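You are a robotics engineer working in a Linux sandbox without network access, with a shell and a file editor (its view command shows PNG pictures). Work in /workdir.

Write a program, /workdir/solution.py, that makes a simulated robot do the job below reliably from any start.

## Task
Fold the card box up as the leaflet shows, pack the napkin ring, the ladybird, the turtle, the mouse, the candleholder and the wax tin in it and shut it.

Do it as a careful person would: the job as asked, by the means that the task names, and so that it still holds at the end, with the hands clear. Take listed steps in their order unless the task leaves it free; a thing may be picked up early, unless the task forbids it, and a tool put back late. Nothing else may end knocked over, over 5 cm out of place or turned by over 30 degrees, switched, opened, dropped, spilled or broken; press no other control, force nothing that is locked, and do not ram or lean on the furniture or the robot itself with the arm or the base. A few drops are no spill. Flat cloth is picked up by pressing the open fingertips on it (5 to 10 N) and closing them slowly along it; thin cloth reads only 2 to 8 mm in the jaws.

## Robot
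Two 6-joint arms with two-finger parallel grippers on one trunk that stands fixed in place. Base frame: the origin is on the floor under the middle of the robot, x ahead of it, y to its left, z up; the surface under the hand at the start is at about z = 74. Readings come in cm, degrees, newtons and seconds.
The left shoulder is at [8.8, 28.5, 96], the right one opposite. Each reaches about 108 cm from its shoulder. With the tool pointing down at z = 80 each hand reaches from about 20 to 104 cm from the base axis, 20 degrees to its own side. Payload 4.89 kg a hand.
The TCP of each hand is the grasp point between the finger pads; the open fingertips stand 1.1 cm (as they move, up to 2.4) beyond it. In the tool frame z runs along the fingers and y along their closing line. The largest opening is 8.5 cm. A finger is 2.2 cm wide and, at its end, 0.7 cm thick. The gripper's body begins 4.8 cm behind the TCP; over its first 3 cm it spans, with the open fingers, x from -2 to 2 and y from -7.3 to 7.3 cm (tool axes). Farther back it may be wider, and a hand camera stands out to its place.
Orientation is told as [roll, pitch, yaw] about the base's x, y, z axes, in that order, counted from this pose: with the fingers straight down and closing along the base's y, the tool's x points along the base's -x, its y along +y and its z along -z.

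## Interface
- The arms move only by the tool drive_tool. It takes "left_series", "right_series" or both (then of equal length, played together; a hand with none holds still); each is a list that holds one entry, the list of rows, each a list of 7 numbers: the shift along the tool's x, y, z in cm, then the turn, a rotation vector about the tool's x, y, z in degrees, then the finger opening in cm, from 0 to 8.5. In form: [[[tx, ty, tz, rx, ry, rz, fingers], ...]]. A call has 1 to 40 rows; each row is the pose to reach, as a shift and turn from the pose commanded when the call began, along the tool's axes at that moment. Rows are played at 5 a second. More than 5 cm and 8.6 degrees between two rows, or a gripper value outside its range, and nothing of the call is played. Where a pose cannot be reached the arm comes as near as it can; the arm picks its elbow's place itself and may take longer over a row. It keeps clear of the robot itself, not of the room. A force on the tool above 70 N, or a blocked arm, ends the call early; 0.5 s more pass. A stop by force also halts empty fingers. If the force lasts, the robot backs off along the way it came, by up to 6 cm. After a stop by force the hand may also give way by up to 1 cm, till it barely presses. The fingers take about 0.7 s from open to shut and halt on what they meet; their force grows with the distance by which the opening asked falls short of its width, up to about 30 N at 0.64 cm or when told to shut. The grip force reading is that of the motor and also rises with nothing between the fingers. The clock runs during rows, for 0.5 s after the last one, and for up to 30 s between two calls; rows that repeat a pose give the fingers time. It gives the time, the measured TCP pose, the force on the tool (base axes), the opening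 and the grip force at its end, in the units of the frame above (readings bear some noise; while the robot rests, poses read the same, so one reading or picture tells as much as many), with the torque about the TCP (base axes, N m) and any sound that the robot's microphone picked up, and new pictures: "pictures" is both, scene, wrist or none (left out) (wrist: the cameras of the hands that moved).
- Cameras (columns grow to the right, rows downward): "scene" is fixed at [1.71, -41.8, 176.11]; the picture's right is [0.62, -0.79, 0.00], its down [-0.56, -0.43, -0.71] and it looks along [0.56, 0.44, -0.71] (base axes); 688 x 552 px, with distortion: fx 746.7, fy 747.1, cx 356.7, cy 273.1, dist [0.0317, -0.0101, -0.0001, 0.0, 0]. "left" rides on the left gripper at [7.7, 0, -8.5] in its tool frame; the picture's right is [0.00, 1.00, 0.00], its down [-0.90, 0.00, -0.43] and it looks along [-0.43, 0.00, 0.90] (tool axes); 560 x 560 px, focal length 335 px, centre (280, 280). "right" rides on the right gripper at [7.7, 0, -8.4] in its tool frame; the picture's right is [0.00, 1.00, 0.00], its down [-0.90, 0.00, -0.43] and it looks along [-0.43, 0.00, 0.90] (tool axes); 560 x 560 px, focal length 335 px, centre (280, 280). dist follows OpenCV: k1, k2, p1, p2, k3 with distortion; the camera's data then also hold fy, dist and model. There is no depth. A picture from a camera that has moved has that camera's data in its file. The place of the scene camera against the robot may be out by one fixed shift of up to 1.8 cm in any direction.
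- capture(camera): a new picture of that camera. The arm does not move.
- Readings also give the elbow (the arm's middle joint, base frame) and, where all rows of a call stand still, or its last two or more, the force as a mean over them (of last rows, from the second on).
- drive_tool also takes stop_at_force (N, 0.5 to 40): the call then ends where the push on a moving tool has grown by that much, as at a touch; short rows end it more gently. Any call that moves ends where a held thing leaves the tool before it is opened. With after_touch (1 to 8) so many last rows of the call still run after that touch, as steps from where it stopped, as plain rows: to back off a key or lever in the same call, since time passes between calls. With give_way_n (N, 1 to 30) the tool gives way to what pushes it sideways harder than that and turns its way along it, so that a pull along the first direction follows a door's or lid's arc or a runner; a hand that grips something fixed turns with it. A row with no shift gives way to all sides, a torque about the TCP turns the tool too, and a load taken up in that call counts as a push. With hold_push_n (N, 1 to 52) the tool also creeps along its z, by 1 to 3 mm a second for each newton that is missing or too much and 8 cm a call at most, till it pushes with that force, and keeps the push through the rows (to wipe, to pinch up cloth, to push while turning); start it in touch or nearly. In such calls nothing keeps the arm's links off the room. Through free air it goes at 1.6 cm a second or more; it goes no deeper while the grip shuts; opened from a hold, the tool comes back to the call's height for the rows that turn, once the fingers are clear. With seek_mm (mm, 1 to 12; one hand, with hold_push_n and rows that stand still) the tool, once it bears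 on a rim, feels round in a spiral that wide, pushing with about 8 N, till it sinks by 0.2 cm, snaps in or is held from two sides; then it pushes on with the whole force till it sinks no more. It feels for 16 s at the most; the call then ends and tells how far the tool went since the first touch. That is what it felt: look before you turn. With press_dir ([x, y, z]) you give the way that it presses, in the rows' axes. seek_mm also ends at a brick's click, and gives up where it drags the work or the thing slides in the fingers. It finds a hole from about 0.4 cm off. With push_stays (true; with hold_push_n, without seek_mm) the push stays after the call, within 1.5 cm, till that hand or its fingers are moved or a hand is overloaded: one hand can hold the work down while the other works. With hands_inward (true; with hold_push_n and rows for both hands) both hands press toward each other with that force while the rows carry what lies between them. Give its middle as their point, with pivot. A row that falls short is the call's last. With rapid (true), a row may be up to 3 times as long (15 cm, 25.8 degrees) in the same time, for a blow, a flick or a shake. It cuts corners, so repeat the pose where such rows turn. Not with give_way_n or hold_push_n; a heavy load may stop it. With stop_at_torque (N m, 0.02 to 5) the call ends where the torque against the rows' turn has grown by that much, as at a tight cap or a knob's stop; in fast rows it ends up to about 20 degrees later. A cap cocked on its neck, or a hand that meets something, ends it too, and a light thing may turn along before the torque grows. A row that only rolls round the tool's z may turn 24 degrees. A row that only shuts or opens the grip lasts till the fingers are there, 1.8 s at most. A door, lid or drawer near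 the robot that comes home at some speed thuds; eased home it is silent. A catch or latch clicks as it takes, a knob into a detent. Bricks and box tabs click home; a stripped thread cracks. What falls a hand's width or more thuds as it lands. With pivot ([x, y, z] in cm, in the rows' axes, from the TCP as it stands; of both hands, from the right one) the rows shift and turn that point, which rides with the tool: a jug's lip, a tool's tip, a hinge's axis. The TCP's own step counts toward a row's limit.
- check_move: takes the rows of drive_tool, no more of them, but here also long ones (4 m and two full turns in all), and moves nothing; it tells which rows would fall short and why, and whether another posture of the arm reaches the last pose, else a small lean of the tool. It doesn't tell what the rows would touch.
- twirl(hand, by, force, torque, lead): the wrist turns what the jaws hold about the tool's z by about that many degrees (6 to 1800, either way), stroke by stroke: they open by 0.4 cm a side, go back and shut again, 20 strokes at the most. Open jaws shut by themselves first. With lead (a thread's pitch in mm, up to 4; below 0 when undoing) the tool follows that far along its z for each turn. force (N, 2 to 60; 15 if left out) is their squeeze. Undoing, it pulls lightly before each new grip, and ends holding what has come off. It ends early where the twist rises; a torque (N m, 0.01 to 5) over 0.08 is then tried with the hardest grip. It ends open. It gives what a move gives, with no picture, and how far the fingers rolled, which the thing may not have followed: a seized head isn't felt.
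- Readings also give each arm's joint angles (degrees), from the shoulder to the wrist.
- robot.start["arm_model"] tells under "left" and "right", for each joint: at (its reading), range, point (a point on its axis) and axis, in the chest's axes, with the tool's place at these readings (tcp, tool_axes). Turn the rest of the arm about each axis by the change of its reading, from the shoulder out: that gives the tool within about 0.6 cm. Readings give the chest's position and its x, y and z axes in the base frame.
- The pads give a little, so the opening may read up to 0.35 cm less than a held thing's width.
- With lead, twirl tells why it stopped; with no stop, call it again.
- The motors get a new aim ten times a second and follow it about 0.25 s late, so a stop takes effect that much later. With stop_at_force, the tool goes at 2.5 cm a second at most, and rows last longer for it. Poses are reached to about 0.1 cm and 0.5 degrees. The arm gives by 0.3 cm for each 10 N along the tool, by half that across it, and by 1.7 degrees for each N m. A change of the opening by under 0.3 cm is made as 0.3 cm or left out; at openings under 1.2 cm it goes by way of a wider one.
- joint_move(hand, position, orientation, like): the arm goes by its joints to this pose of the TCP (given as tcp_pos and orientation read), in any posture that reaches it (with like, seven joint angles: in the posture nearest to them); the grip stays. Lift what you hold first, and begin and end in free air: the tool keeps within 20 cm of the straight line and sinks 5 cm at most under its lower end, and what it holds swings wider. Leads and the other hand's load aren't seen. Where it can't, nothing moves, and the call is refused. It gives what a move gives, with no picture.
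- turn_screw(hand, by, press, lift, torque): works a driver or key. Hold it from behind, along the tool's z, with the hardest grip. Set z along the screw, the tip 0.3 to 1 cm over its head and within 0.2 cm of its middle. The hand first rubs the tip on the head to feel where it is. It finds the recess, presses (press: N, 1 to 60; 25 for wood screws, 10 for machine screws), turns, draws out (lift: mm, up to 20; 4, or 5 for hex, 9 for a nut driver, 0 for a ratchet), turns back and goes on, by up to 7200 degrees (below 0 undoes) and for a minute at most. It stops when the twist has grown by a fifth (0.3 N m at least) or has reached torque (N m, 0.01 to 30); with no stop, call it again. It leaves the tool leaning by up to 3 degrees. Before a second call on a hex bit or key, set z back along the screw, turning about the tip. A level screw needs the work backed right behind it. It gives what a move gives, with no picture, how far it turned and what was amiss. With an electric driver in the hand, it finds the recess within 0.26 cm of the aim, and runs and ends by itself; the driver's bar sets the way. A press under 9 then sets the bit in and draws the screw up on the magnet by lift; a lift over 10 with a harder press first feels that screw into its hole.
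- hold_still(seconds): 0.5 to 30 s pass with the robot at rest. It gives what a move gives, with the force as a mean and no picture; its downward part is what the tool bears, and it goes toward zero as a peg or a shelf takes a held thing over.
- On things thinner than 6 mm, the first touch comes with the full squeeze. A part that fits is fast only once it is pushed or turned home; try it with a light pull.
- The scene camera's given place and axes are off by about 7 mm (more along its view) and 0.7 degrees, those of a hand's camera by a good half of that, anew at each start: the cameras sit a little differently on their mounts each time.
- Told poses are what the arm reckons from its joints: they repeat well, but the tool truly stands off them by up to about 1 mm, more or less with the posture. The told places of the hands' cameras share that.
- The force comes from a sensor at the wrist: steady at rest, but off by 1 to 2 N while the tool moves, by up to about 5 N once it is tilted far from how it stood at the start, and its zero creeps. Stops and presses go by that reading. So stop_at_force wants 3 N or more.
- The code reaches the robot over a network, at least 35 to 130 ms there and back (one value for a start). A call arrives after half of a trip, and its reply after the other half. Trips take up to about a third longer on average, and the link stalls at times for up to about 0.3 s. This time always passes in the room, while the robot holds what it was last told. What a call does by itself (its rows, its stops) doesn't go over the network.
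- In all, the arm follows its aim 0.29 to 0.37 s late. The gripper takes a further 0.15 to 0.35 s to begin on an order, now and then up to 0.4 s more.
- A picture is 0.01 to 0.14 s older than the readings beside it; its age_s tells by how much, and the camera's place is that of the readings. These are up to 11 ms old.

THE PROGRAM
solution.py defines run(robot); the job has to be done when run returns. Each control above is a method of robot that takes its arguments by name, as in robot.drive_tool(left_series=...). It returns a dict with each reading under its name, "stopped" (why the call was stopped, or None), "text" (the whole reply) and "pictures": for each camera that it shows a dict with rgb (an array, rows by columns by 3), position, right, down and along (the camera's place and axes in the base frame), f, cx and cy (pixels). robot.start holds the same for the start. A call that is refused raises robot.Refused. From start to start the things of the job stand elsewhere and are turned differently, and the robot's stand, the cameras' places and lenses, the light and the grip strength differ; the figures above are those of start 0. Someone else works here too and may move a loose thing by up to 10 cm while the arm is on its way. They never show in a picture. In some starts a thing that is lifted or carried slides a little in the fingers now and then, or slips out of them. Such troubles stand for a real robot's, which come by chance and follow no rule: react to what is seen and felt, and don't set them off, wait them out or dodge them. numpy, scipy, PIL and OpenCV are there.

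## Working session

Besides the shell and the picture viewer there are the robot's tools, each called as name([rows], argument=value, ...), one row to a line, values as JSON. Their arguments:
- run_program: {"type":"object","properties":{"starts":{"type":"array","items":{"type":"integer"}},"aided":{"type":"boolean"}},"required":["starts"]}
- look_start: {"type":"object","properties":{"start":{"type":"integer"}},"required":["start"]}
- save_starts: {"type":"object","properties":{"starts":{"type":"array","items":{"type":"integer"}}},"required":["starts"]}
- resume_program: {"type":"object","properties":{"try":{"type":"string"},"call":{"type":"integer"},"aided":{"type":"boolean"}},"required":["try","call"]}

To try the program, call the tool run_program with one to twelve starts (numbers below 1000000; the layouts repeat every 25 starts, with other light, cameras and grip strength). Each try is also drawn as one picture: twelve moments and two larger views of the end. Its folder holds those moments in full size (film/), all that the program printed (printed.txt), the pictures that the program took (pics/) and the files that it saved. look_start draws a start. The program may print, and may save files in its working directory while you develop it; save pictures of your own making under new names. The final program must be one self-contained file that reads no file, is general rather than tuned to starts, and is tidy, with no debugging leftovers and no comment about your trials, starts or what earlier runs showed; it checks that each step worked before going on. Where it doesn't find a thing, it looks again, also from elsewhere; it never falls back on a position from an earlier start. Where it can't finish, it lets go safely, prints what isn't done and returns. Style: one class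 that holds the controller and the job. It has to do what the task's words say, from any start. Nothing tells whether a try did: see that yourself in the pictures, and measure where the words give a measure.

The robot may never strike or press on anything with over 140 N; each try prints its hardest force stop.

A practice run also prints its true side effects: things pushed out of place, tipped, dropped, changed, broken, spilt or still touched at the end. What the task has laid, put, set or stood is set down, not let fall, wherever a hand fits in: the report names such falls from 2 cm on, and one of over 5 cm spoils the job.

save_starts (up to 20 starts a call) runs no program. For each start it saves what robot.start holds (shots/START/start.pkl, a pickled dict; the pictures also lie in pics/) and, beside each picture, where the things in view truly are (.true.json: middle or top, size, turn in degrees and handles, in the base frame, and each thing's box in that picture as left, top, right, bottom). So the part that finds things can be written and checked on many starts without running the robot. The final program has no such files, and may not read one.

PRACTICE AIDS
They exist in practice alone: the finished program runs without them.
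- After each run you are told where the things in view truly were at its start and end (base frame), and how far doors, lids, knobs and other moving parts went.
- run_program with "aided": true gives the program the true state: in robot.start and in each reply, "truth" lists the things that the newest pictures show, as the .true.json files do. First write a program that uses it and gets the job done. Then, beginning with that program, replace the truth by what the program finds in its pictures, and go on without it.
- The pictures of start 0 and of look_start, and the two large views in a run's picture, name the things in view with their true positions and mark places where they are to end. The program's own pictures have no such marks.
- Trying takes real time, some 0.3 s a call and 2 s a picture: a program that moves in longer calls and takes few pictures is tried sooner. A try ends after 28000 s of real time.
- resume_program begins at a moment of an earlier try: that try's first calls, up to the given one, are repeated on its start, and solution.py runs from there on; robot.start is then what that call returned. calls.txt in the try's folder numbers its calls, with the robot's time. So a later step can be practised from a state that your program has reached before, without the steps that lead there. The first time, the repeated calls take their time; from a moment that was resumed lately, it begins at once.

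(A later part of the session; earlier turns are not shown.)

run_program(starts=[1,2,7,10,13,12,14,16,17,18,19,20], aided=true)

```text
start 1: the program ran to its end; ended at 1320 s after 669 calls; force stops 0; side effects: none; picture: runs/090_start1/film.png
truly, at the start (base frame, cm): card box middle [79.7, 4.7, 74.1], turned -25.0 degrees; napkin ring middle [79.5, -23.4, 75.0], turned 107.0 degrees; card box inside top [79.8, 4.9, 74.3], turned -25.0 degrees; ladybird middle [65.8, -19.0, 74.9], turned 178.0 degrees; turtle middle [88.8, -23.0, 74.9], turned 168.0 degrees; mouse middle [61.5, -25.9, 75.0], turned 140.0 degrees; candleholder middle [82.1, -33.8, 75.0], turned -10.0 degrees; wax tin middle [72.1, -34.3, 74.9], turned 76.0 degrees; card box left side middle [69.2, 9.6, 74.1], turned to 0.0 degrees (shut 90.0, open 0.0); card box left back ear middle [73.9, 19.6, 74.1], turned to 0.0 degrees (shut 90.0, open 0.0); tray middle [74.0, -44.5, 75.2], turned -90.0 degrees; card box left front ear middle [64.5, -0.6, 74.1], turned to -0.0 degrees (shut 90.0, open 0.0); card box left lid wing middle [79.4, 29.1, 74.1], turned to 0.0 degrees (shut 90.0, open 0.0); card box back wall middle [84.4, 14.8, 74.1], turned to -0.0 degrees (shut 90.0, open 0.0); card box front wall middle [75.1, -5.3, 74.1], turned to -0.0 degrees (shut 90.0, open 0.0); card box lid middle [88.8, 24.3, 74.1], turned to 0.0 degrees (shut 90.0, open 0.0)
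truly, at the end (base frame, cm): card box middle [69.3, 9.7, 74.1], turned 0.0 degrees; napkin ring middle [75.0, 7.2, 75.3], turned 107.0 degrees; card box inside top [69.3, 9.9, 74.3], turned 0.0 degrees; ladybird middle [64.6, 14.5, 75.2], turned 92.0 degrees; turtle middle [70.5, 13.9, 75.2], turned 90.0 degrees; mouse middle [68.9, 6.8, 75.3], turned 90.0 degrees; candleholder middle [74.9, 13.2, 75.3], turned -30.0 degrees; wax tin middle [63.7, 6.9, 75.2], turned 107.0 degrees; tray middle [74.0, -44.5, 75.2], turned -90.0 degrees; card box lid flap middle [69.2, 20.9, 95.1], turned to 58.1 degrees (shut 90.0, open 0.0); card box lid middle [69.2, 22.0, 85.9], turned to 38.4 degrees (shut 90.0, open 0.0); card box left lid wing middle [60.6, 20.1, 86.3], turned to 93.1 degrees (shut 90.0, open 0.0); card box right lid wing middle [77.9, 20.2, 86.3], turned to 90.2 degrees (shut 90.0, open 0.0); card box wall top middle [69.3, 1.4, 79.0], turned to 83.1 degrees (shut 90.0, open 0.0); card box left front ear middle [63.1, 1.3, 76.6], turned to 89.6 degrees (shut 90.0, open 0.0); card box back wall middle [69.2, 20.0, 76.0], turned to 48.3 degrees (shut 90.0, open 0.0)
truly, parts that move: card box left side turns from 90 (shut) to 0 (open) degrees: 0 at the start, -0.1 to 159 on the way, 89.8 at the end; card box left back ear turns from 90 (shut) to 0 (open) degrees: 0 at the start, -72.6 to 158.9 on the way, 90.6 at the end; card box left front ear turns from 90 (shut) to 0 (open) degrees: -0 at the start, -72.6 to 152.1 on the way, 89.6 at the end; card box left lid wing turns from 90 (shut) to 0 (open) degrees: 0 at the start, 0 to 160.5 on the way, 93.1 at the end; card box back wall turns from 90 (shut) to 0 (open) degrees: -0 at the start, -0.2 to 90.7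 on the way, 48.3 at the end; card box front wall turns from 90 (shut) to 0 (open) degrees: -0 at the start, -0.1 to 90.5 on the way, 89.4 at the end; card box lid turns from 90 (shut) to 0 (open) degrees: 0 at the start, -0.3 to 69.6 on the way, 38.4 at the end; card box right front ear turns from 90 (shut) to 0 (open) degrees: -0 at the start, -65.6 to 158.1 on the way, 89.6 at the end

start 2: the program ran to its end; ended at 1296 s after 604 calls; force stops 0; side effects: none; picture: runs/090_start2/film.png
truly, at the start (base frame, cm): card box middle [80.5, 22.3, 74.1], turned 0.0 degrees; napkin ring middle [62.5, -16.6, 75.0], turned -166.0 degrees; card box inside top [80.5, 22.5, 74.3], turned 0.0 degrees; ladybird middle [86.3, -20.9, 74.9], turned 113.0 degrees; turtle middle [94.6, -19.6, 74.9], turned 41.0 degrees; mouse middle [88.0, -6.6, 75.0], turned -83.0 degrees; candleholder middle [98.0, -5.0, 75.0], turned -10.0 degrees; wax tin middle [78.8, -4.2, 74.9], turned 121.0 degrees; tray middle [74.0, -29.5, 75.2], turned -90.0 degrees; card box left side middle [69.0, 22.4, 74.1], turned to 0.0 degrees (shut 90.0, open 0.0); card box left back ear middle [69.1, 33.4, 74.1], turned to 0.0 degrees (shut 90.0, open 0.0); card box left front ear middle [68.9, 11.2, 74.1], turned to -0.0 degrees (shut 90.0, open 0.0); card box left lid wing middle [70.1, 44.3, 74.1], turned to 0.0 degrees (shut 90.0, open 0.0)
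truly, at the end (base frame, cm): tray middle [74.0, -29.5, 75.2], turned -90.0 degrees; card box wall top middle [69.0, 2.0, 79.0], turned to 84.4 degrees (shut 90.0, open 0.0); card box back wall middle [68.9, 19.1, 76.6], turned to 87.4 degrees (shut 90.0, open 0.0); card box front wall middle [69.0, 1.7, 76.6], turned to 89.4 degrees (shut 90.0, open 0.0)
truly, parts that move: card box left side turns from 90 (shut) to 0 (open) degrees: 0 at the start, 0 to 159.2 on the way, 89.8 at the end; card box left back ear turns from 90 (shut) to 0 (open) degrees: 0 at the start, -73.2 to 160.9 on the way, 89.4 at the end; card box left front ear turns from 90 (shut) to 0 (open) degrees: -0 at the start, -73.2 to 156.4 on the way, 89.6 at the end; card box left lid wing turns from 90 (shut) to 0 (open) degrees: 0 at the start, -0.1 to 159.7 on the way, 92.3 at the end; card box back wall turns from 90 (shut) to 0 (open) degrees: -0 at the start, -0.2 to 90.6 on the way, 87.4 at the end; card box right side turns from 90 (shut) to 0 (open) degrees: 0 at the start, 0 to 157.5 on the way, 90.2 at the end; card box front wall turns from 90 (shut) to 0 (open) degrees: -0 at the start, -0.1 to 90.5 on the way, 89.4 at the end; card box right back ear turns from 90 (shut) to 0 (open) degrees: 0 at the start, -67.3 to 161.8 on the way, 89.4 at the end

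start 7: the program ran to its end; ended at 1358 s after 631 calls; force stops 0; side effects: none; picture: runs/090_start7/film.png
truly, at the start (base frame, cm): card box middle [80.9, 9.5, 74.1], turned -1.0 degrees; napkin ring middle [73.3, -15.4, 75.0], turned 8.0 degrees; card box inside top [80.9, 9.6, 74.3], turned -1.0 degrees; ladybird middle [64.4, -9.2, 74.9], turned 125.0 degrees; turtle middle [96.8, -20.7, 74.9], turned -125.0 degrees; mouse middle [96.3, -9.6, 75.0], turned 128.0 degrees; candleholder middle [85.3, -22.2, 75.0], turned -90.0 degrees; wax tin middle [68.7, -28.6, 74.9], turned 85.0 degrees; card box left back ear middle [69.5, 20.7, 74.1], turned to 0.0 degrees (shut 90.0, open 0.0); card box left side middle [69.3, 9.6, 74.1], turned to 0.0 degrees (shut 90.0, open 0.0); tray middle [74.0, -39.5, 75.2], turned -90.0 degrees; card box left lid wing middle [70.6, 31.6, 74.1], turned to 0.0 degrees (shut 90.0, open 0.0); card box back wall middle [81.0, 20.5, 74.1], turned to -0.0 degrees (shut 90.0, open 0.0); card box left front ear middle [69.1, -1.6, 74.1], turned to -0.0 degrees (shut 90.0, open 0.0); card box lid middle [81.2, 31.1, 74.1], turned to 0.0 degrees (shut 90.0, open 0.0); card box front wall middle [80.7, -1.6, 74.1], turned to -0.0 degrees (shut 90.0, open 0.0)
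truly, at the end (base frame, cm): tray middle [74.0, -39.5, 75.2], turned -90.0 degrees; card box back wall middle [69.3, 24.4, 76.6], turned to 87.3 degrees (shut 90.0, open 0.0)
truly, parts that move: card box left back ear turns from 90 (shut) to 0 (open) degrees: 0 at the start, -72.5 to 163.9 on the way, 89.4 at the end; card box left side turns from 90 (shut) to 0 (open) degrees: 0 at the start, 0 to 158.9 on the way, 89.9 at the end; card box left lid wing turns from 90 (shut) to 0 (open) degrees: 0 at the start, 0 to 158 on the way, 91.5 at the end; card box back wall turns from 90 (shut) to 0 (open) degrees: -0 at the start, -0.2 to 90.6 on the way, 87.3 at the end; card box left front ear turns from 90 (shut) to 0 (open) degrees: -0 at the start, -72.5 to 158 on the way, 89.6 at the end; card box lid turns from 90 (shut) to 0 (open) degrees: 0 at the start, -0.2 to 92.4 on the way, 92.4 at the end; card box front wall turns from 90 (shut) to 0 (open) degrees: -0 at the start, -0.1 to 90.5 on the way, 89.5 at the end; card box inner wall turns from 90 (shut) to 0 (open) degrees: 0 at the start, 0 to 109.8 on the way, 97.8 at the end

start 10: the program ran to its end; ended at 1333 s after 630 calls; force stops 0; side effects: none; picture: runs/090_start10/film.png
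truly, at the start (base frame, cm): card box middle [81.3, 6.1, 74.1], turned 14.0 degrees; napkin ring middle [64.3, -28.9, 75.0], turned 46.0 degrees; card box inside top [81.3, 6.3, 74.3], turned 14.0 degrees; ladybird middle [84.4, -34.8, 74.9], turned 175.0 degrees; turtle middle [94.4, -24.5, 74.9], turned 103.0 degrees; mouse middle [79.6, -22.3, 75.0], turned 117.0 degrees; candleholder middle [67.6, -19.7, 75.0], turned -63.0 degrees; wax tin middle [76.3, -33.6, 74.9], turned 38.0 degrees; card box left back ear middle [67.4, 14.0, 74.1], turned to 0.0 degrees (shut 90.0, open 0.0); card box left side middle [70.1, 3.3, 74.1], turned to 0.0 degrees (shut 90.0, open 0.0); card box left lid wing middle [65.8, 24.9, 74.1], turned to 0.0 degrees (shut 90.0, open 0.0); tray middle [74.0, -44.5, 75.2], turned -90.0 degrees; card box back wall middle [78.6, 16.8, 74.1], turned to -0.0 degrees (shut 90.0, open 0.0); card box left front ear middle [72.8, -7.6, 74.1], turned to -0.0 degrees (shut 90.0, open 0.0); card box lid middle [76.1, 27.1, 74.1], turned to 0.0 degrees (shut 90.0, open 0.0); card box lid flap middle [73.7, 36.9, 74.1], turned to 0.0 degrees (shut 90.0, open 0.0)
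truly, at the end (base frame, cm): card box inside top [68.9, 9.7, 74.3], turned 2.0 degrees; tray middle [74.0, -44.5, 75.2], turned -90.0 degrees; card box wall top middle [69.3, 1.2, 79.0], turned to 82.8 degrees (shut 90.0, open 0.0); card box front wall middle [69.3, 0.9, 76.6], turned to 89.4 degrees (shut 90.0, open 0.0); card box back wall middle [68.6, 18.3, 76.6], turned to 87.4 degrees (shut 90.0, open 0.0); card box inner wall middle [69.3, 1.6, 76.7], turned to 96.2 degrees (shut 90.0, open 0.0)
truly, parts that move: card box left back ear turns from 90 (shut) to 0 (open) degrees: 0 at the start, -71.6 to 159.5 on the way, 89.4 at the end; card box left side turns from 90 (shut) to 0 (open) degrees: 0 at the start, -0.1 to 158.7 on the way, 89.8 at the end; card box left lid wing turns from 90 (shut) to 0 (open) degrees: 0 at the start, -0.5 to 158.3 on the way, 91.3 at the end; card box back wall turns from 90 (shut) to 0 (open) degrees: -0 at the start, -0.2 to 90.6 on the way, 87.4 at the end; card box left front ear turns from 90 (shut) to 0 (open) degrees: -0 at the start, -71.6 to 156.4 on the way, 89.6 at the end; card box lid turns from 90 (shut) to 0 (open) degrees: 0 at the start, -0.5 to 93 on the way, 93 at the end; card box lid flap turns from 90 (shut) to 0 (open) degrees: 0 at the start, -0.1 to 103.3 on the way, 86.6 at the end; card box right lid wing turns from 90 (shut) to 0 (open) degrees: 0 at the start, 0 to 156.6 on the way, 90.2 at the end

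start 13: the program ran to its end; ended at 1266 s after 604 calls; force stops 0; side effects: none; picture: runs/090_start13/film.png
truly, at the start (base frame, cm): card box middle [79.5, 12.1, 74.1], turned 6.0 degrees; napkin ring middle [82.4, -25.4, 75.0], turned 179.0 degrees; card box inside top [79.5, 12.3, 74.3], turned 6.0 degrees; ladybird middle [70.7, -15.5, 74.9], turned 25.0 degrees; turtle middle [86.5, -18.6, 74.9], turned 11.0 degrees; mouse middle [100.5, -25.3, 75.0], turned -162.0 degrees; candleholder middle [87.4, -12.7, 75.0], turned -96.0 degrees; wax tin middle [94.9, -16.5, 74.9], turned -22.0 degrees; card box left back ear middle [66.8, 21.8, 74.1], turned to 0.0 degrees (shut 90.0, open 0.0); tray middle [74.0, -39.5, 75.2], turned -90.0 degrees; card box left lid wing middle [66.6, 32.7, 74.1], turned to 0.0 degrees (shut 90.0, open 0.0); card box left side middle [68.0, 10.8, 74.1], turned to 0.0 degrees (shut 90.0, open 0.0); card box back wall middle [78.3, 23.1, 74.1], turned to -0.0 degrees (shut 90.0, open 0.0); card box lid middle [77.1, 33.6, 74.1], turned to 0.0 degrees (shut 90.0, open 0.0); card box left front ear middle [69.3, -0.4, 74.1], turned to -0.0 degrees (shut 90.0, open 0.0); card box lid flap middle [76.0, 43.6, 74.1], turned to 0.0 degrees (shut 90.0, open 0.0)
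truly, at the end (base frame, cm): tray middle [74.0, -39.5, 75.2], turned -90.0 degrees; card box wall top middle [69.1, 1.1, 79.0], turned to 84.3 degrees (shut 90.0, open 0.0); card box front wall middle [69.2, 0.8, 76.6], turned to 89.4 degrees (shut 90.0, open 0.0); card box inner wall middle [69.1, 1.5, 76.7], turned to 94.8 degrees (shut 90.0, open 0.0); card box back wall middle [69.0, 18.3, 76.6], turned to 87.3 degrees (shut 90.0, open 0.0)
truly, parts that move: card box left back ear turns from 90 (shut) to 0 (open) degrees: 0 at the start, -73 to 162.2 on the way, 89.4 at the end; card box left lid wing turns from 90 (shut) to 0 (open) degrees: 0 at the start, 0 to 157.9 on the way, 91.4 at the end; card box left side turns from 90 (shut) to 0 (open) degrees: 0 at the start, 0 to 159.2 on the way, 89.8 at the end; card box back wall turns from 90 (shut) to 0 (open) degrees: -0 at the start, -0.2 to 90.6 on the way, 87.3 at the end; card box lid turns from 90 (shut) to 0 (open) degrees: 0 at the start, -0.3 to 92.6 on the way, 92.6 at the end; card box left front ear turns from 90 (shut) to 0 (open) degrees: -0 at the start, -73 to 154.2 on the way, 89.6 at the end; card box lid flap turns from 90 (shut) to 0 (open) degrees: 0 at the start, 0 to 103 on the way, 87 at the end; card box right back ear turns from 90 (shut) to 0 (open) degrees: 0 at the start, -65.9 to 161.6 on the way, 89.4 at the end

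start 12: the program ran to its end; ended at 1526 s after 694 calls; force stops 0; side effects: none; picture: runs/090_start12/film.png
truly, at the start (base frame, cm): card box middle [80.4, 9.1, 74.1], turned -1.0 degrees; napkin ring middle [84.5, -16.5, 75.0], turned 4.0 degrees; card box inside top [80.4, 9.2, 74.3], turned -1.0 degrees; ladybird middle [82.9, -24.9, 74.9], turned -73.0 degrees; turtle middle [103.0, -0.8, 74.9], turned -39.0 degrees; mouse middle [92.3, -23.2, 75.0], turned 148.0 degrees; candleholder middle [74.4, -24.2, 75.0], turned 23.0 degrees; wax tin middle [110.3, -23.8, 74.9], turned -23.0 degrees; card box left back ear middle [69.0, 20.2, 74.1], turned to 0.0 degrees (shut 90.0, open 0.0); card box left side middle [68.8, 9.2, 74.1], turned to -0.0 degrees (shut 90.0, open 0.0); card box left lid wing middle [70.1, 31.2, 74.1], turned to 0.0 degrees (shut 90.0, open 0.0); card box left front ear middle [68.7, -2.0, 74.1], turned to -0.0 degrees (shut 90.0, open 0.0); card box back wall middle [80.5, 20.1, 74.1], turned to -0.0 degrees (shut 90.0, open 0.0); card box lid middle [80.7, 30.7, 74.1], turned to 0.0 degrees (shut 90.0, open 0.0); tray middle [84.0, -39.5, 75.2], turned -90.0 degrees; card box front wall middle [80.2, -2.0, 74.1], turned to -0.0 degrees (shut 90.0, open 0.0)
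truly, at the end (base frame, cm): card box middle [78.5, 4.5, 74.1], turned 0.0 degrees; tray middle [84.0, -39.5, 75.2], turned -90.0 degrees; card box wall top middle [78.5, -3.8, 79.0], turned to 81.5 degrees (shut 90.0, open 0.0); card box front wall middle [78.5, -4.2, 76.6], turned to 89.5 degrees (shut 90.0, open 0.0); card box inner wall middle [78.5, -3.5, 76.7], turned to 97.6 degrees (shut 90.0, open 0.0); card box lid flap middle [78.5, -3.0, 77.0], turned to 87.0 degrees (shut 90.0, open 0.0)
truly, parts that move: card box left back ear turns from 90 (shut) to 0 (open) degrees: 0 at the start, -69 to 165 on the way, 89.4 at the end; card box left side turns from 90 (shut) to 0 (open) degrees: -0 at the start, -0.1 to 157.9 on the way, 89.7 at the end; card box left lid wing turns from 90 (shut) to 0 (open) degrees: 0 at the start, -0.1 to 158.4 on the way, 91.7 at the end; card box left front ear turns from 90 (shut) to 0 (open) degrees: -0 at the start, -69.1 to 156.3 on the way, 89.6 at the end; card box back wall turns from 90 (shut) to 0 (open) degrees: -0 at the start, -0.2 to 90.7 on the way, 87.4 at the end; card box lid turns from 90 (shut) to 0 (open) degrees: 0 at the start, -0.2 to 92.6 on the way, 92.6 at the end; card box front wall turns from 90 (shut) to 0 (open) degrees: -0 at the start, -0.1 to 90.6 on the way, 89.5 at the end; card box inner wall turns from 90 (shut) to 0 (open) degrees: 0 at the start, 0 to 109.4 on the way, 97.6 at the end

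start 14: the program ran to its end; ended at 1558 s after 689 calls; force stops 0; side effects: none; picture: runs/090_start14/film.png
truly, at the start (base frame, cm): card box middle [79.3, 12.4, 74.1], turned -6.0 degrees; napkin ring middle [81.1, -16.4, 75.0], turned 125.0 degrees; card box inside top [79.3, 12.6, 74.3], turned -6.0 degrees; ladybird middle [78.0, -25.3, 74.9], turned -106.0 degrees; turtle middle [87.9, -33.6, 74.9], turned 176.0 degrees; mouse middle [99.0, -27.5, 75.0], turned -169.0 degrees; candleholder middle [66.6, -10.0, 75.0], turned 33.0 degrees; wax tin middle [88.4, -13.3, 74.9], turned 110.0 degrees; card box left back ear middle [69.0, 24.6, 74.1], turned to 0.0 degrees (shut 90.0, open 0.0); card box left side middle [67.8, 13.6, 74.1], turned to 0.0 degrees (shut 90.0, open 0.0); tray middle [74.0, -39.5, 75.2], turned -90.0 degrees; card box left lid wing middle [71.2, 35.3, 74.1], turned to 0.0 degrees (shut 90.0, open 0.0); card box back wall middle [80.5, 23.4, 74.1], turned to -0.0 degrees (shut 90.0, open 0.0); card box left front ear middle [66.6, 2.5, 74.1], turned to -0.0 degrees (shut 90.0, open 0.0); card box lid middle [81.6, 33.9, 74.1], turned to 0.0 degrees (shut 90.0, open 0.0); card box front wall middle [78.1, 1.4, 74.1], turned to -0.0 degrees (shut 90.0, open 0.0)
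truly, at the end (base frame, cm): tray middle [74.0, -39.5, 75.2], turned -90.0 degrees; card box wall top middle [69.2, 1.1, 79.0], turned to 83.4 degrees (shut 90.0, open 0.0); card box front wall middle [69.2, 0.8, 76.6], turned to 89.4 degrees (shut 90.0, open 0.0); card box inner wall middle [69.2, 1.5, 76.7], turned to 95.7 degrees (shut 90.0, open 0.0); card box back wall middle [68.9, 18.2, 76.6], turned to 87.3 degrees (shut 90.0, open 0.0); card box lid flap middle [69.2, 1.9, 77.0], turned to 87.0 degrees (shut 90.0, open 0.0)
truly, parts that move: card box left back ear turns from 90 (shut) to 0 (open) degrees: 0 at the start, -71 to 162.2 on the way, 89.4 at the end; card box left side turns from 90 (shut) to 0 (open) degrees: 0 at the start, 0 to 158.5 on the way, 89.9 at the end; card box left lid wing turns from 90 (shut) to 0 (open) degrees: 0 at the start, 0 to 159.5 on the way, 91.9 at the end; card box back wall turns from 90 (shut) to 0 (open) degrees: -0 at the start, -0.2 to 90.7 on the way, 87.3 at the end; card box left front ear turns from 90 (shut) to 0 (open) degrees: -0 at the start, -71.1 to 157 on the way, 89.6 at the end; card box lid turns from 90 (shut) to 0 (open) degrees: 0 at the start, -0.4 to 92.6 on the way, 92.6 at the end; card box front wall turns from 90 (shut) to 0 (open) degrees: -0 at the start, -0.1 to 90.5 on the way, 89.4 at the end; card box right back ear turns from 90 (shut) to 0 (open) degrees: 0 at the start, -70.6 to 165.8 on the way, 89.4 at the end

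start 16: the program ran to its end; ended at 1708 s after 808 calls; force stops 0; side effects: none; picture: runs/090_start16/film.png
truly, at the start (base frame, cm): card box middle [84.3, 24.1, 74.1], turned 34.0 degrees; napkin ring middle [96.8, -8.6, 75.0], turned -41.0 degrees; card box inside top [84.3, 24.3, 74.3], turned 34.0 degrees; ladybird middle [74.3, -11.5, 74.9], turned -46.0 degrees; turtle middle [67.4, 9.5, 74.9], turned -96.0 degrees; mouse middle [85.4, -8.7, 75.0], turned 37.0 degrees; candleholder middle [75.2, 6.0, 75.0], turned 134.0 degrees; wax tin middle [74.5, -4.0, 74.9], turned 163.0 degrees; card box left lid wing middle [63.4, 36.5, 74.1], turned to 0.0 degrees (shut 90.0, open 0.0); card box left back ear middle [68.6, 26.9, 74.1], turned to 0.0 degrees (shut 90.0, open 0.0); card box lid middle [72.4, 42.1, 74.1], turned to 0.0 degrees (shut 90.0, open 0.0); card box left side middle [74.7, 17.7, 74.1], turned to 0.0 degrees (shut 90.0, open 0.0); card box back wall middle [78.2, 33.3, 74.1], turned to -0.0 degrees (shut 90.0, open 0.0); card box lid flap middle [66.8, 50.5, 74.1], turned to 0.0 degrees (shut 90.0, open 0.0); tray middle [74.0, -24.5, 75.2], turned -90.0 degrees; card box right lid wing middle [81.0, 48.2, 74.1], turned to 0.0 degrees (shut 90.0, open 0.0)
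truly, at the end (base frame, cm): tray middle [74.0, -24.5, 75.2], turned -90.0 degrees; card box back wall middle [69.1, 20.0, 76.6], turned to 87.4 degrees (shut 90.0, open 0.0); card box wall top middle [69.2, 2.9, 79.0], turned to 81.9 degrees (shut 90.0, open 0.0)
truly, parts that move: card box left lid wing turns from 90 (shut) to 0 (open) degrees: 0 at the start, 0 to 158.1 on the way, 91.5 at the end; card box left back ear turns from 90 (shut) to 0 (open) degrees: 0 at the start, -71.2 to 165.2 on the way, 89.5 at the end; card box lid turns from 90 (shut) to 0 (open) degrees: 0 at the start, -0.5 to 92.5 on the way, 92.5 at the end; card box left side turns from 90 (shut) to 0 (open) degrees: 0 at the start, 0 to 158.6 on the way, 89.7 at the end; card box back wall turns from 90 (shut) to 0 (open) degrees: -0 at the start, -0.2 to 90.6 on the way, 87.4 at the end; card box lid flap turns from 90 (shut) to 0 (open) degrees: 0 at the start, 0 to 105.1 on the way, 87.1 at the end; card box right lid wing turns from 90 (shut) to 0 (open) degrees: 0 at the start, 0 to 156 on the way, 90.4 at the end; card box front wall turns from 90 (shut) to 0 (open) degrees: -0 at the start, -0.1 to 90.5 on the way, 89.5 at the end

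start 17: the program ran to its end; ended at 1351 s after 632 calls; force stops 0; side effects: none; picture: runs/090_start17/film.png
truly, at the start (base frame, cm): card box middle [78.7, 22.2, 74.1], turned 28.0 degrees; napkin ring middle [99.8, -23.6, 75.0], turned 30.0 degrees; card box inside top [78.6, 22.3, 74.3], turned 28.0 degrees; ladybird middle [82.9, -13.4, 74.9], turned 2.0 degrees; turtle middle [89.9, -1.2, 74.9], turned -100.0 degrees; mouse middle [70.2, -10.1, 75.0], turned 176.0 degrees; candleholder middle [96.9, -5.7, 75.0], turned 157.0 degrees; wax tin middle [81.0, -6.8, 74.9], turned -130.0 degrees; card box left back ear middle [63.4, 26.6, 74.1], turned to 0.0 degrees (shut 90.0, open 0.0); card box left lid wing middle [59.2, 36.7, 74.1], turned to 0.0 degrees (shut 90.0, open 0.0); card box left side middle [68.5, 16.8, 74.1], turned to 0.0 degrees (shut 90.0, open 0.0); card box back wall middle [73.6, 32.0, 74.1], turned to -0.0 degrees (shut 90.0, open 0.0); card box lid middle [68.7, 41.3, 74.1], turned to -0.0 degrees (shut 90.0, open 0.0); card box left front ear middle [73.7, 6.9, 74.1], turned to -0.0 degrees (shut 90.0, open 0.0); card box lid flap middle [64.0, 50.3, 74.1], turned to 0.0 degrees (shut 90.0, open 0.0); card box right back ear middle [83.9, 37.3, 74.1], turned to 0.0 degrees (shut 90.0, open 0.0)
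truly, at the end (base frame, cm): tray middle [79.0, -29.5, 75.2], turned -90.0 degrees; card box wall top middle [73.9, 1.3, 79.0], turned to 87.2 degrees (shut 90.0, open 0.0)
truly, parts that move: card box left back ear turns from 90 (shut) to 0 (open) degrees: 0 at the start, -72.5 to 158.5 on the way, 89.4 at the end; card box left lid wing turns from 90 (shut) to 0 (open) degrees: 0 at the start, 0 to 160.1 on the way, 92.5 at the end; card box left side turns from 90 (shut) to 0 (open) degrees: 0 at the start, 0 to 159 on the way, 89.8 at the end; card box back wall turns from 90 (shut) to 0 (open) degrees: -0 at the start, -0.2 to 90.6 on the way, 87.4 at the end; card box lid turns from 90 (shut) to 0 (open) degrees: -0 at the start, -0.9 to 92.8 on the way, 92.8 at the end; card box left front ear turns from 90 (shut) to 0 (open) degrees: -0 at the start, -72.5 to 155.8 on the way, 89.6 at the end; card box lid flap turns from 90 (shut) to 0 (open) degrees: 0 at the start, 0 to 103.9 on the way, 86.8 at the end; card box right back ear turns from 90 (shut) to 0 (open) degrees: 0 at the start, -62.6 to 161.6 on the way, 89.4 at the end

start 18: the program ran to its end; ended at 1175 s after 586 calls; force stops 0; side effects: none; picture: runs/090_start18/film.png
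truly, at the start (base frame, cm): card box middle [78.0, 4.9, 74.1], turned -18.0 degrees; napkin ring middle [69.8, -18.2, 75.0], turned 31.0 degrees; card box inside top [78.0, 5.1, 74.3], turned -18.0 degrees; ladybird middle [71.9, -29.7, 74.9], turned 35.0 degrees; turtle middle [96.4, -3.9, 74.9], turned 64.0 degrees; mouse middle [94.5, -14.1, 75.0], turned -95.0 degrees; candleholder middle [79.4, -23.4, 75.0], turned 140.0 degrees; wax tin middle [87.4, -28.1, 74.9], turned 126.0 degrees; tray middle [79.0, -39.5, 75.2], turned -90.0 degrees; card box left side middle [67.0, 8.4, 74.1], turned to 0.0 degrees (shut 90.0, open 0.0); card box left back ear middle [70.3, 18.9, 74.1], turned to 0.0 degrees (shut 90.0, open 0.0); card box left front ear middle [63.6, -2.3, 74.1], turned to -0.0 degrees (shut 90.0, open 0.0); card box inner wall middle [73.0, -10.8, 74.1], turned to 0.0 degrees (shut 90.0, open 0.0); card box wall top middle [73.8, -8.2, 74.1], turned to -0.0 degrees (shut 90.0, open 0.0); card box left lid wing middle [74.6, 29.0, 74.1], turned to 0.0 degrees (shut 90.0, open 0.0); card box front wall middle [74.6, -5.6, 74.1], turned to -0.0 degrees (shut 90.0, open 0.0)
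truly, at the end (base frame, cm): card box middle [73.8, 9.6, 74.1], turned 0.0 degrees; napkin ring middle [69.8, -18.2, 75.0], turned 31.0 degrees; card box inside top [73.8, 9.8, 74.3], turned 0.0 degrees; ladybird middle [71.9, -29.7, 74.9], turned 35.0 degrees; turtle middle [96.4, -3.9, 74.9], turned 64.0 degrees; mouse middle [94.5, -14.1, 75.0], turned -95.0 degrees; candleholder middle [79.4, -23.4, 75.0], turned 140.0 degrees; wax tin middle [87.4, -28.1, 74.9], turned 126.0 degrees; card box lid flap middle [74.0, 37.9, 84.6], turned to 57.0 degrees (shut 90.0, open 0.0); tray middle [79.0, -39.5, 75.2], turned -90.0 degrees; card box left lid wing middle [65.3, 29.7, 81.2], turned to 92.7 degrees (shut 90.0, open 0.0); card box lid middle [73.9, 30.2, 79.3], turned to 2.0 degrees (shut 90.0, open 0.0); card box right lid wing middle [82.6, 29.6, 81.2], turned to 89.8 degrees (shut 90.0, open 0.0); card box wall top middle [73.8, 1.3, 79.0], turned to 83.1 degrees (shut 90.0, open 0.0); card box left back ear middle [67.4, 17.8, 76.6], turned to 92.5 degrees (shut 90.0, open 0.0)
truly, parts that move: card box left side turns from 90 (shut) to 0 (open) degrees: 0 at the start, 0 to 158.8 on the way, 89.8 at the end; card box left back ear turns from 90 (shut) to 0 (open) degrees: 0 at the start, -72 to 162.8 on the way, 92.5 at the end; card box left front ear turns from 90 (shut) to 0 (open) degrees: -0 at the start, -72 to 157.5 on the way, 89.6 at the end; card box inner wall turns from 90 (shut) to 0 (open) degrees: 0 at the start, 0 to 108.6 on the way, 95.9 at the end; card box wall top turns from 90 (shut) to 0 (open) degrees: -0 at the start, -0.1 to 98.5 on the way, 83.1 at the end; card box left lid wing turns from 90 (shut) to 0 (open) degrees: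 0 at the start, 0 to 159.7 on the way, 92.7 at the end; card box front wall turns from 90 (shut) to 0 (open) degrees: -0 at the start, -0.1 to 90.5 on the way, 89.4 at the end; card box lid turns from 90 (shut) to 0 (open) degrees: 0 at the start, -0.3 to 15 on the way, 2 at the end

start 19: the program ran to its end; ended at 1623 s after 762 calls; force stops 0; side effects: none; picture: runs/090_start19/film.png
truly, at the start (base frame, cm): card box middle [80.5, 17.2, 74.1], turned -4.0 degrees; napkin ring middle [68.4, -23.8, 75.0], turned -29.0 degrees; card box inside top [80.5, 17.3, 74.3], turned -4.0 degrees; ladybird middle [64.4, 2.4, 74.9], turned -171.0 degrees; turtle middle [81.3, -16.7, 74.9], turned 172.0 degrees; mouse middle [102.1, -18.1, 75.0], turned -5.0 degrees; candleholder middle [70.5, -13.5, 75.0], turned -162.0 degrees; wax tin middle [66.5, -5.3, 74.9], turned -99.0 degrees; card box left side middle [69.0, 18.0, 74.1], turned to 0.0 degrees (shut 90.0, open 0.0); card box left front ear middle [68.1, 6.8, 74.1], turned to -0.0 degrees (shut 90.0, open 0.0); card box left back ear middle [69.8, 29.0, 74.1], turned to 0.0 degrees (shut 90.0, open 0.0); tray middle [74.0, -34.5, 75.2], turned -90.0 degrees; card box front wall middle [79.7, 6.1, 74.1], turned to -0.0 degrees (shut 90.0, open 0.0); card box wall top middle [79.5, 3.4, 74.1], turned to -0.0 degrees (shut 90.0, open 0.0); card box inner wall middle [79.3, 0.7, 74.1], turned to 0.0 degrees (shut 90.0, open 0.0); card box back wall middle [81.3, 28.2, 74.1], turned to -0.0 degrees (shut 90.0, open 0.0)
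truly, at the end (base frame, cm): tray middle [74.0, -34.5, 75.2], turned -90.0 degrees; card box wall top middle [69.1, 0.7, 79.0], turned to 82.0 degrees (shut 90.0, open 0.0); card box front wall middle [69.1, 0.4, 76.6], turned to 89.4 degrees (shut 90.0, open 0.0); card box inner wall middle [69.1, 1.1, 76.7], turned to 97.1 degrees (shut 90.0, open 0.0)
truly, parts that move: card box left side turns from 90 (shut) to 0 (open) degrees: 0 at the start, 0 to 158.9 on the way, 89.7 at the end; card box left front ear turns from 90 (shut) to 0 (open) degrees: -0 at the start, -72.3 to 158 on the way, 89.6 at the end; card box left back ear turns from 90 (shut) to 0 (open) degrees: 0 at the start, -72.3 to 162.9 on the way, 89.4 at the end; card box front wall turns from 90 (shut) to 0 (open) degrees: -0 at the start, -0.1 to 90.5 on the way, 89.4 at the end; card box wall top turns from 90 (shut) to 0 (open) degrees: -0 at the start, -0.2 to 98 on the way, 82 at the end; card box inner wall turns from 90 (shut) to 0 (open) degrees: 0 at the start, 0 to 108.9 on the way, 97.1 at the end; card box back wall turns from 90 (shut) to 0 (open) degrees: -0 at the start, -0.2 to 90.7 on the way, 87.4 at the end; card box right back ear turns from 90 (shut) to 0 (open) degrees: 0 at the start, -70.9 to 166.2 on the way, 89.4 at the end

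start 20: the program ran to its end; ended at 1720 s after 803 calls; force stops 0; side effects: none; picture: runs/090_start20/film.png
truly, at the start (base frame, cm): card box middle [74.0, 5.6, 74.1], turned 22.0 degrees; napkin ring middle [96.1, -22.6, 75.0], turned -117.0 degrees; card box inside top [73.9, 5.8, 74.3], turned 22.0 degrees; ladybird middle [79.4, -26.1, 74.9], turned -130.0 degrees; turtle middle [65.2, -41.8, 74.9], turned -108.0 degrees; mouse middle [83.2, -18.0, 75.0], turned -175.0 degrees; candleholder middle [100.0, -30.9, 75.0], turned -115.0 degrees; wax tin middle [68.0, -20.2, 74.9], turned -20.0 degrees; tray middle [74.0, -44.5, 75.2], turned -90.0 degrees; card box left back ear middle [59.1, 11.5, 74.1], turned to 0.0 degrees (shut 90.0, open 0.0); card box left side middle [63.3, 1.3, 74.1], turned to 0.0 degrees (shut 90.0, open 0.0); card box left lid wing middle [55.9, 22.0, 74.1], turned to 0.0 degrees (shut 90.0, open 0.0); card box back wall middle [69.8, 15.9, 74.1], turned to -0.0 degrees (shut 90.0, open 0.0); card box left front ear middle [67.5, -9.1, 74.1], turned to -0.0 degrees (shut 90.0, open 0.0); card box lid middle [65.8, 25.7, 74.1], turned to -0.0 degrees (shut 90.0, open 0.0); card box front wall middle [78.1, -4.6, 74.1], turned to -0.0 degrees (shut 90.0, open 0.0)
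truly, at the end (base frame, cm): tray middle [74.0, -44.5, 75.2], turned -90.0 degrees; card box wall top middle [69.2, 1.8, 79.0], turned to 82.2 degrees (shut 90.0, open 0.0); card box back wall middle [69.0, 18.9, 76.6], turned to 87.3 degrees (shut 90.0, open 0.0); card box front wall middle [69.2, 1.4, 76.6], turned to 89.4 degrees (shut 90.0, open 0.0)
truly, parts that move: card box left back ear turns from 90 (shut) to 0 (open) degrees: 0 at the start, -76.5 to 168 on the way, 89.4 at the end; card box left side turns from 90 (shut) to 0 (open) degrees: 0 at the start, -0.2 to 160.2 on the way, 90.3 at the end; card box left lid wing turns from 90 (shut) to 0 (open) degrees: 0 at the start, 0 to 159 on the way, 92.1 at the end; card box back wall turns from 90 (shut) to 0 (open) degrees: -0 at the start, -0.2 to 90.7 on the way, 87.3 at the end; card box left front ear turns from 90 (shut) to 0 (open) degrees: -0 at the start, -76.5 to 158.2 on the way, 89.6 at the end; card box lid turns from 90 (shut) to 0 (open) degrees: -0 at the start, -0.3 to 92.2 on the way, 92.2 at the end; card box front wall turns from 90 (shut) to 0 (open) degrees: -0 at the start, -0.1 to 90.6 on the way, 89.4 at the end; card box right back ear turns from 90 (shut) to 0 (open) degrees: 0 at the start, -69.8 to 164 on the way, 89.4 at the end
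```

```bash
cd /workdir && for d in runs/090_*; do echo "== $d"; grep "INJECT\|Trying\|FORCE\|Not done\|Traceback\|packed and" $d/log.txt | grep -v injected | sed 's/ *#[0-9]* t[0-9]* //' | tr -d "'" | cut -c1-100 | uniq | grep -v "INJECT .fold_flap\|INJECT .fold_ears\|INJECT .take"; done
```

```text
== runs/090_start1
INJECT [fold_front, raise_front]  FW=90 IW=38 LBE=90 LFE=90 RBE=95 RFE=93 RS=85 WT=47
INJECT [raise_back, travel, travel]  FW=90 IW=97 LFE=90 LS=90 LF=61 RFE=90 WT=82
INJECT [pack, pick, pick, grip]  IW=96 LF=58
INJECT [shut_lid, swing_lid]  BW=91 LBE=93 lid=70 WT=83
Trying to shut the lid: there is no room to work on the box.
Not done: shut the lid.
== runs/090_start10
INJECT [fold_front]  FW=90 IW=102 LBE=91 LFE=90 RBE=94 RFE=90 WT=78
INJECT [raise_back]  IW=96 LF=59 WT=83
INJECT [pack, carry]  FW=89
INJECT [pack, carry]  
Trying to pack the wax tin: stopped in row 28 (right hand): the held thing left the tool; the comman
INJECT [shut_lid, swing_lid]  BW=87 LBE=89 lid=84 LF=92
The box is packed and shut.
== runs/090_start12
INJECT [pack, carry, release, release, grip]  BW=22 FW=90 IW=98 LFE=90 RFE=90 RS=90 WT=81
Trying to pack the candleholder: stopped in row 7 (right hand): the held thing left the tool; the co
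INJECT [shut_lid, swing_lid]  BW=91 lid=53 LF=58
INJECT [shut_lid, swing_lid]  BW=90 lid=89 LF=91
The box is packed and shut.
== runs/090_start13
INJECT [fold_front, raise_front, start_front, lift_edge]  FW=2 IW=3 LBE=93 LS=87 RBE=92 RS=85 WT=3
INJECT [fold_front]  FW=91 IW=11 LFE=94 RFE=94 WT=91
INJECT [raise_back]  IW=95 LFE=90 lid=2 LF=58 RFE=90 RLW=90 WT=84
INJECT [shut_lid, swing_lid]  BW=91 FW=89 lid=69
Trying to shut the lid: there is no room to work on the box.
The box is packed and shut.
== runs/090_start14
INJECT [fold_front]  FW=90 IW=59 LBE=93 LFE=90 RBE=95 RFE=90 WT=97
INJECT [fold_front, raise_front]  FW=82 RFE=89
INJECT [shut_lid, swing_lid]  BW=86 FW=89 IW=96 lid=80 LF=101 RBE=89 WT=83
INJECT [shut_lid, swing_lid]  BW=88 lid=82 LF=93
The box is packed and shut.
== runs/090_start16
INJECT [fold_front, raise_front, start_front, lift_edge]  IW=34 LBE=94 LS=86 RBE=92 RS=87 WT=22
INJECT [fold_front, raise_front, start_front]  FW=1 IW=16 WT=9
Trying to roll the front wall over: the front wall does not stay up (0 tabs heard).
INJECT [shut_lid, swing_lid]  BW=91 FW=90 IW=97 LFE=90 lid=14 RFE=90 WT=82
INJECT [shut_lid, swing_lid]  lid=53 LF=59 RBE=93 RLW=90
The box is packed and shut.
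== runs/090_start17
INJECT [shut_lid, swing_lid]  FW=90 IW=93 LFE=90 LLW=93 LF=58 RFE=90 WT=87
INJECT [shut_lid, swing_lid]  BW=91 lid=13
The box is packed and shut.
== runs/090_start18
INJECT [fold_front, raise_front, start_front, lift_edge]  FW=2 IW=11 LBE=93 LS=88 RBE=93 RS=86 WT=11
INJECT [fold_front, raise_front, start_front, lift_edge]  IW=2 WT=3
INJECT [raise_back, grip]  FW=90 IW=97 LFE=90 LF=60 RFE=90 WT=82
INJECT [raise_back, grip]  lid=2 LF=57
Trying to raise the back wall: there is no room to work on the box.
Trying to raise the back wall: the box is not found.
Trying to raise the back wall: there is no room to work on the box.
Trying to raise the back wall: the box is not found.
Not done: raise the back wall; pack the napkin ring; pack the ladybird; pack the turtle; pack the mo
== runs/090_start19
INJECT [fold_front, raise_front]  FW=88 IW=25 LBE=94 LFE=90 RBE=95 RFE=90 WT=24
INJECT [raise_back, travel, travel]  FW=90 IW=98 LF=60 RFE=90 WT=81
INJECT [raise_back, grip]  LF=58
INJECT [pack, carry]  BW=23
INJECT [shut_lid, swing_lid]  BW=91 lid=69 LF=59
INJECT [shut_lid, swing_lid]  BW=89 IW=97 lid=90 LF=90
The box is packed and shut.
== runs/090_start2
INJECT [shut_lid, swing_lid]  BW=91 lid=69 LF=59 WT=84
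INJECT [shut_lid, swing_lid]  FW=89 IW=96 LFE=90 lid=92 LF=87 RFE=90
The box is packed and shut.
== runs/090_start20
INJECT [fold_front, raise_front, start_front, lift_edge]  FW=2 IW=7 WT=7
INJECT [fold_front, raise_front, start_front, lift_edge]  FW=3 IW=2 WT=2
Trying to pack the ladybird: the ladybird is not properly in the fingers.
INJECT [shut_lid, swing_lid]  BW=86 FW=90 IW=97 LBE=89 lid=79 LF=103 RBE=89 WT=82
INJECT [shut_lid, swing_lid]  BW=87 lid=75 LF=101 RBE=90
The box is packed and shut.
== runs/090_start7
INJECT [fold_front, raise_front]  FW=90 IW=32 LBE=94 LFE=90 RBE=92 RFE=90 WT=49
INJECT [shut_lid, swing_lid]  BW=91 FW=90 IW=98 lid=70 LF=58 WT=81
INJECT [shut_lid, swing_lid]  BW=91 lid=54 RFE=90
The box is packed and shut.
```

```bash
cd /workdir; grep -A9 "INJECT \['shut_lid" runs/090_start1/log.txt | cut -c1-150; echo; grep -A40 "raise the back wall$" runs/090_start18/log.txt | cut -c1-150 | head -24; ls runs/090_start18/*.pkl | tail -12 | xargs -n1 basename | tr '\n' ' '
```

```text
   #541 t1175 INJECT ['shut_lid', 'swing_lid']  BW=91 LBE=93 lid=70 WT=83
Trying to shut the lid: injected.
   #555 t1191 FIT FAILED [69.42 10.15  0.17] err [0.12 0.45 0.17] | BW=48 LBE=91 lid=38
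   #555 t1191 FIT FAILED [70.   12.5   0.17] err [0.7  2.8  0.17] | 
   #555 t1191 survey [109.11 -16.66  -4.21] edge 59.0 n(75,7) l(65,14) t(71,14) m(69,7) c(75,14) w(64,7)
Trying to shut the lid: there is no room to work on the box.
   #570 t1209 survey [109.1  -16.52  -5.94] edge 59.0 n(75,7) l(65,14) t(71,14) m(69,7) c(75,14) w(64,7)
Trying to shut the lid: there is no room to work on the box.
   #585 t1225 survey [109.05 -17.4   -4.01] edge 59.0 n(75,7) l(65,14) t(71,14) m(69,7) c(75,14) w(64,7)
Trying to shut the lid: there is no room to work on the box.

#436 t936 raise the back wall
   #445 t957 INJECT ['raise_back', 'grip']  FW=90 IW=97 LFE=90 LF=60 RFE=90 WT=82
Trying to raise the back wall: injected.
   #459 t974 survey [73.78  9.58 -0.19] edge 63.5 c(80,-24) l(72,-30) n(70,-18) t(96,-4) w(88,-28) m(94,-14)
   #473 t1014 INJECT ['raise_back', 'grip']  lid=2 LF=57
Trying to raise the back wall: injected.
   #487 t1030 survey [73.86  9.59 -0.33] edge 63.5 c(80,-24) l(72,-30) n(70,-18) t(96,-4) w(88,-28) m(94,-14)
Trying to raise the back wall: there is no room to work on the box.
   #502 t1050 FIT FAILED [73.86  9.59 -0.33] err [ 0.06 -0.01 -0.33] | BW=22
   #502 t1050 FIT FAILED [75.   15.   -0.33] err [ 1.2   5.4  -0.33] | 
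   #502 t1050 FIT FAILED [75.   17.   -0.33] err [ 1.2   7.4  -0.33] | 
   #502 t1050 FIT FAILED [76.   32.5  -3.33] err [ 2.2  22.9  -3.33] | 
   #502 t1050 FIT FAILED [76.   34.5  -3.33] err [ 2.2  24.9  -3.33] | 
   #502 t1050 FIT FAILED [76.5  37.   -3.33] err [ 2.7  27.4  -3.33] | 
Trying to raise the back wall: the box is not found.
   #517 t1072 survey [73.83  9.53 -0.17] edge 63.5 c(80,-24) l(72,-30) n(70,-18) t(96,-4) w(88,-28) m(94,-14)
Trying to raise the back wall: there is no room to work on the box.
   #532 t1091 survey [73.8   9.54 -0.25] edge 63.5 c(80,-24) l(72,-30) n(70,-18) t(96,-4) w(88,-28) m(94,-14)
Trying to raise the back wall: there is no room to work on the box.
   #547 t1109 FIT FAILED [73.8   9.54 -0.25] err [-0.   -0.06 -0.25] | 
   #547 t1109 FIT FAILED [76.   32.5  -3.25] err [ 2.2  22.9  -3.25] | 
   #547 t1109 FIT FAILED [75.   12.5  -0.25] err [ 1.2   2.9  -0.25] | 
   #547 t1109 FIT FAILED [75.5  28.   -3.25] err [ 1.7  18.4  -3.25] | 
   #547 t1109 FIT FAILED [75.5  30.   -3.25] err [ 1.7  20.4  -3.25] | 
survey208.pkl survey261.pkl survey276.pkl survey310.pkl survey35.pkl survey387.pkl survey417.pkl survey459.pkl survey487.pkl survey517.pkl survey532.pkl survey58.pkl 
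```

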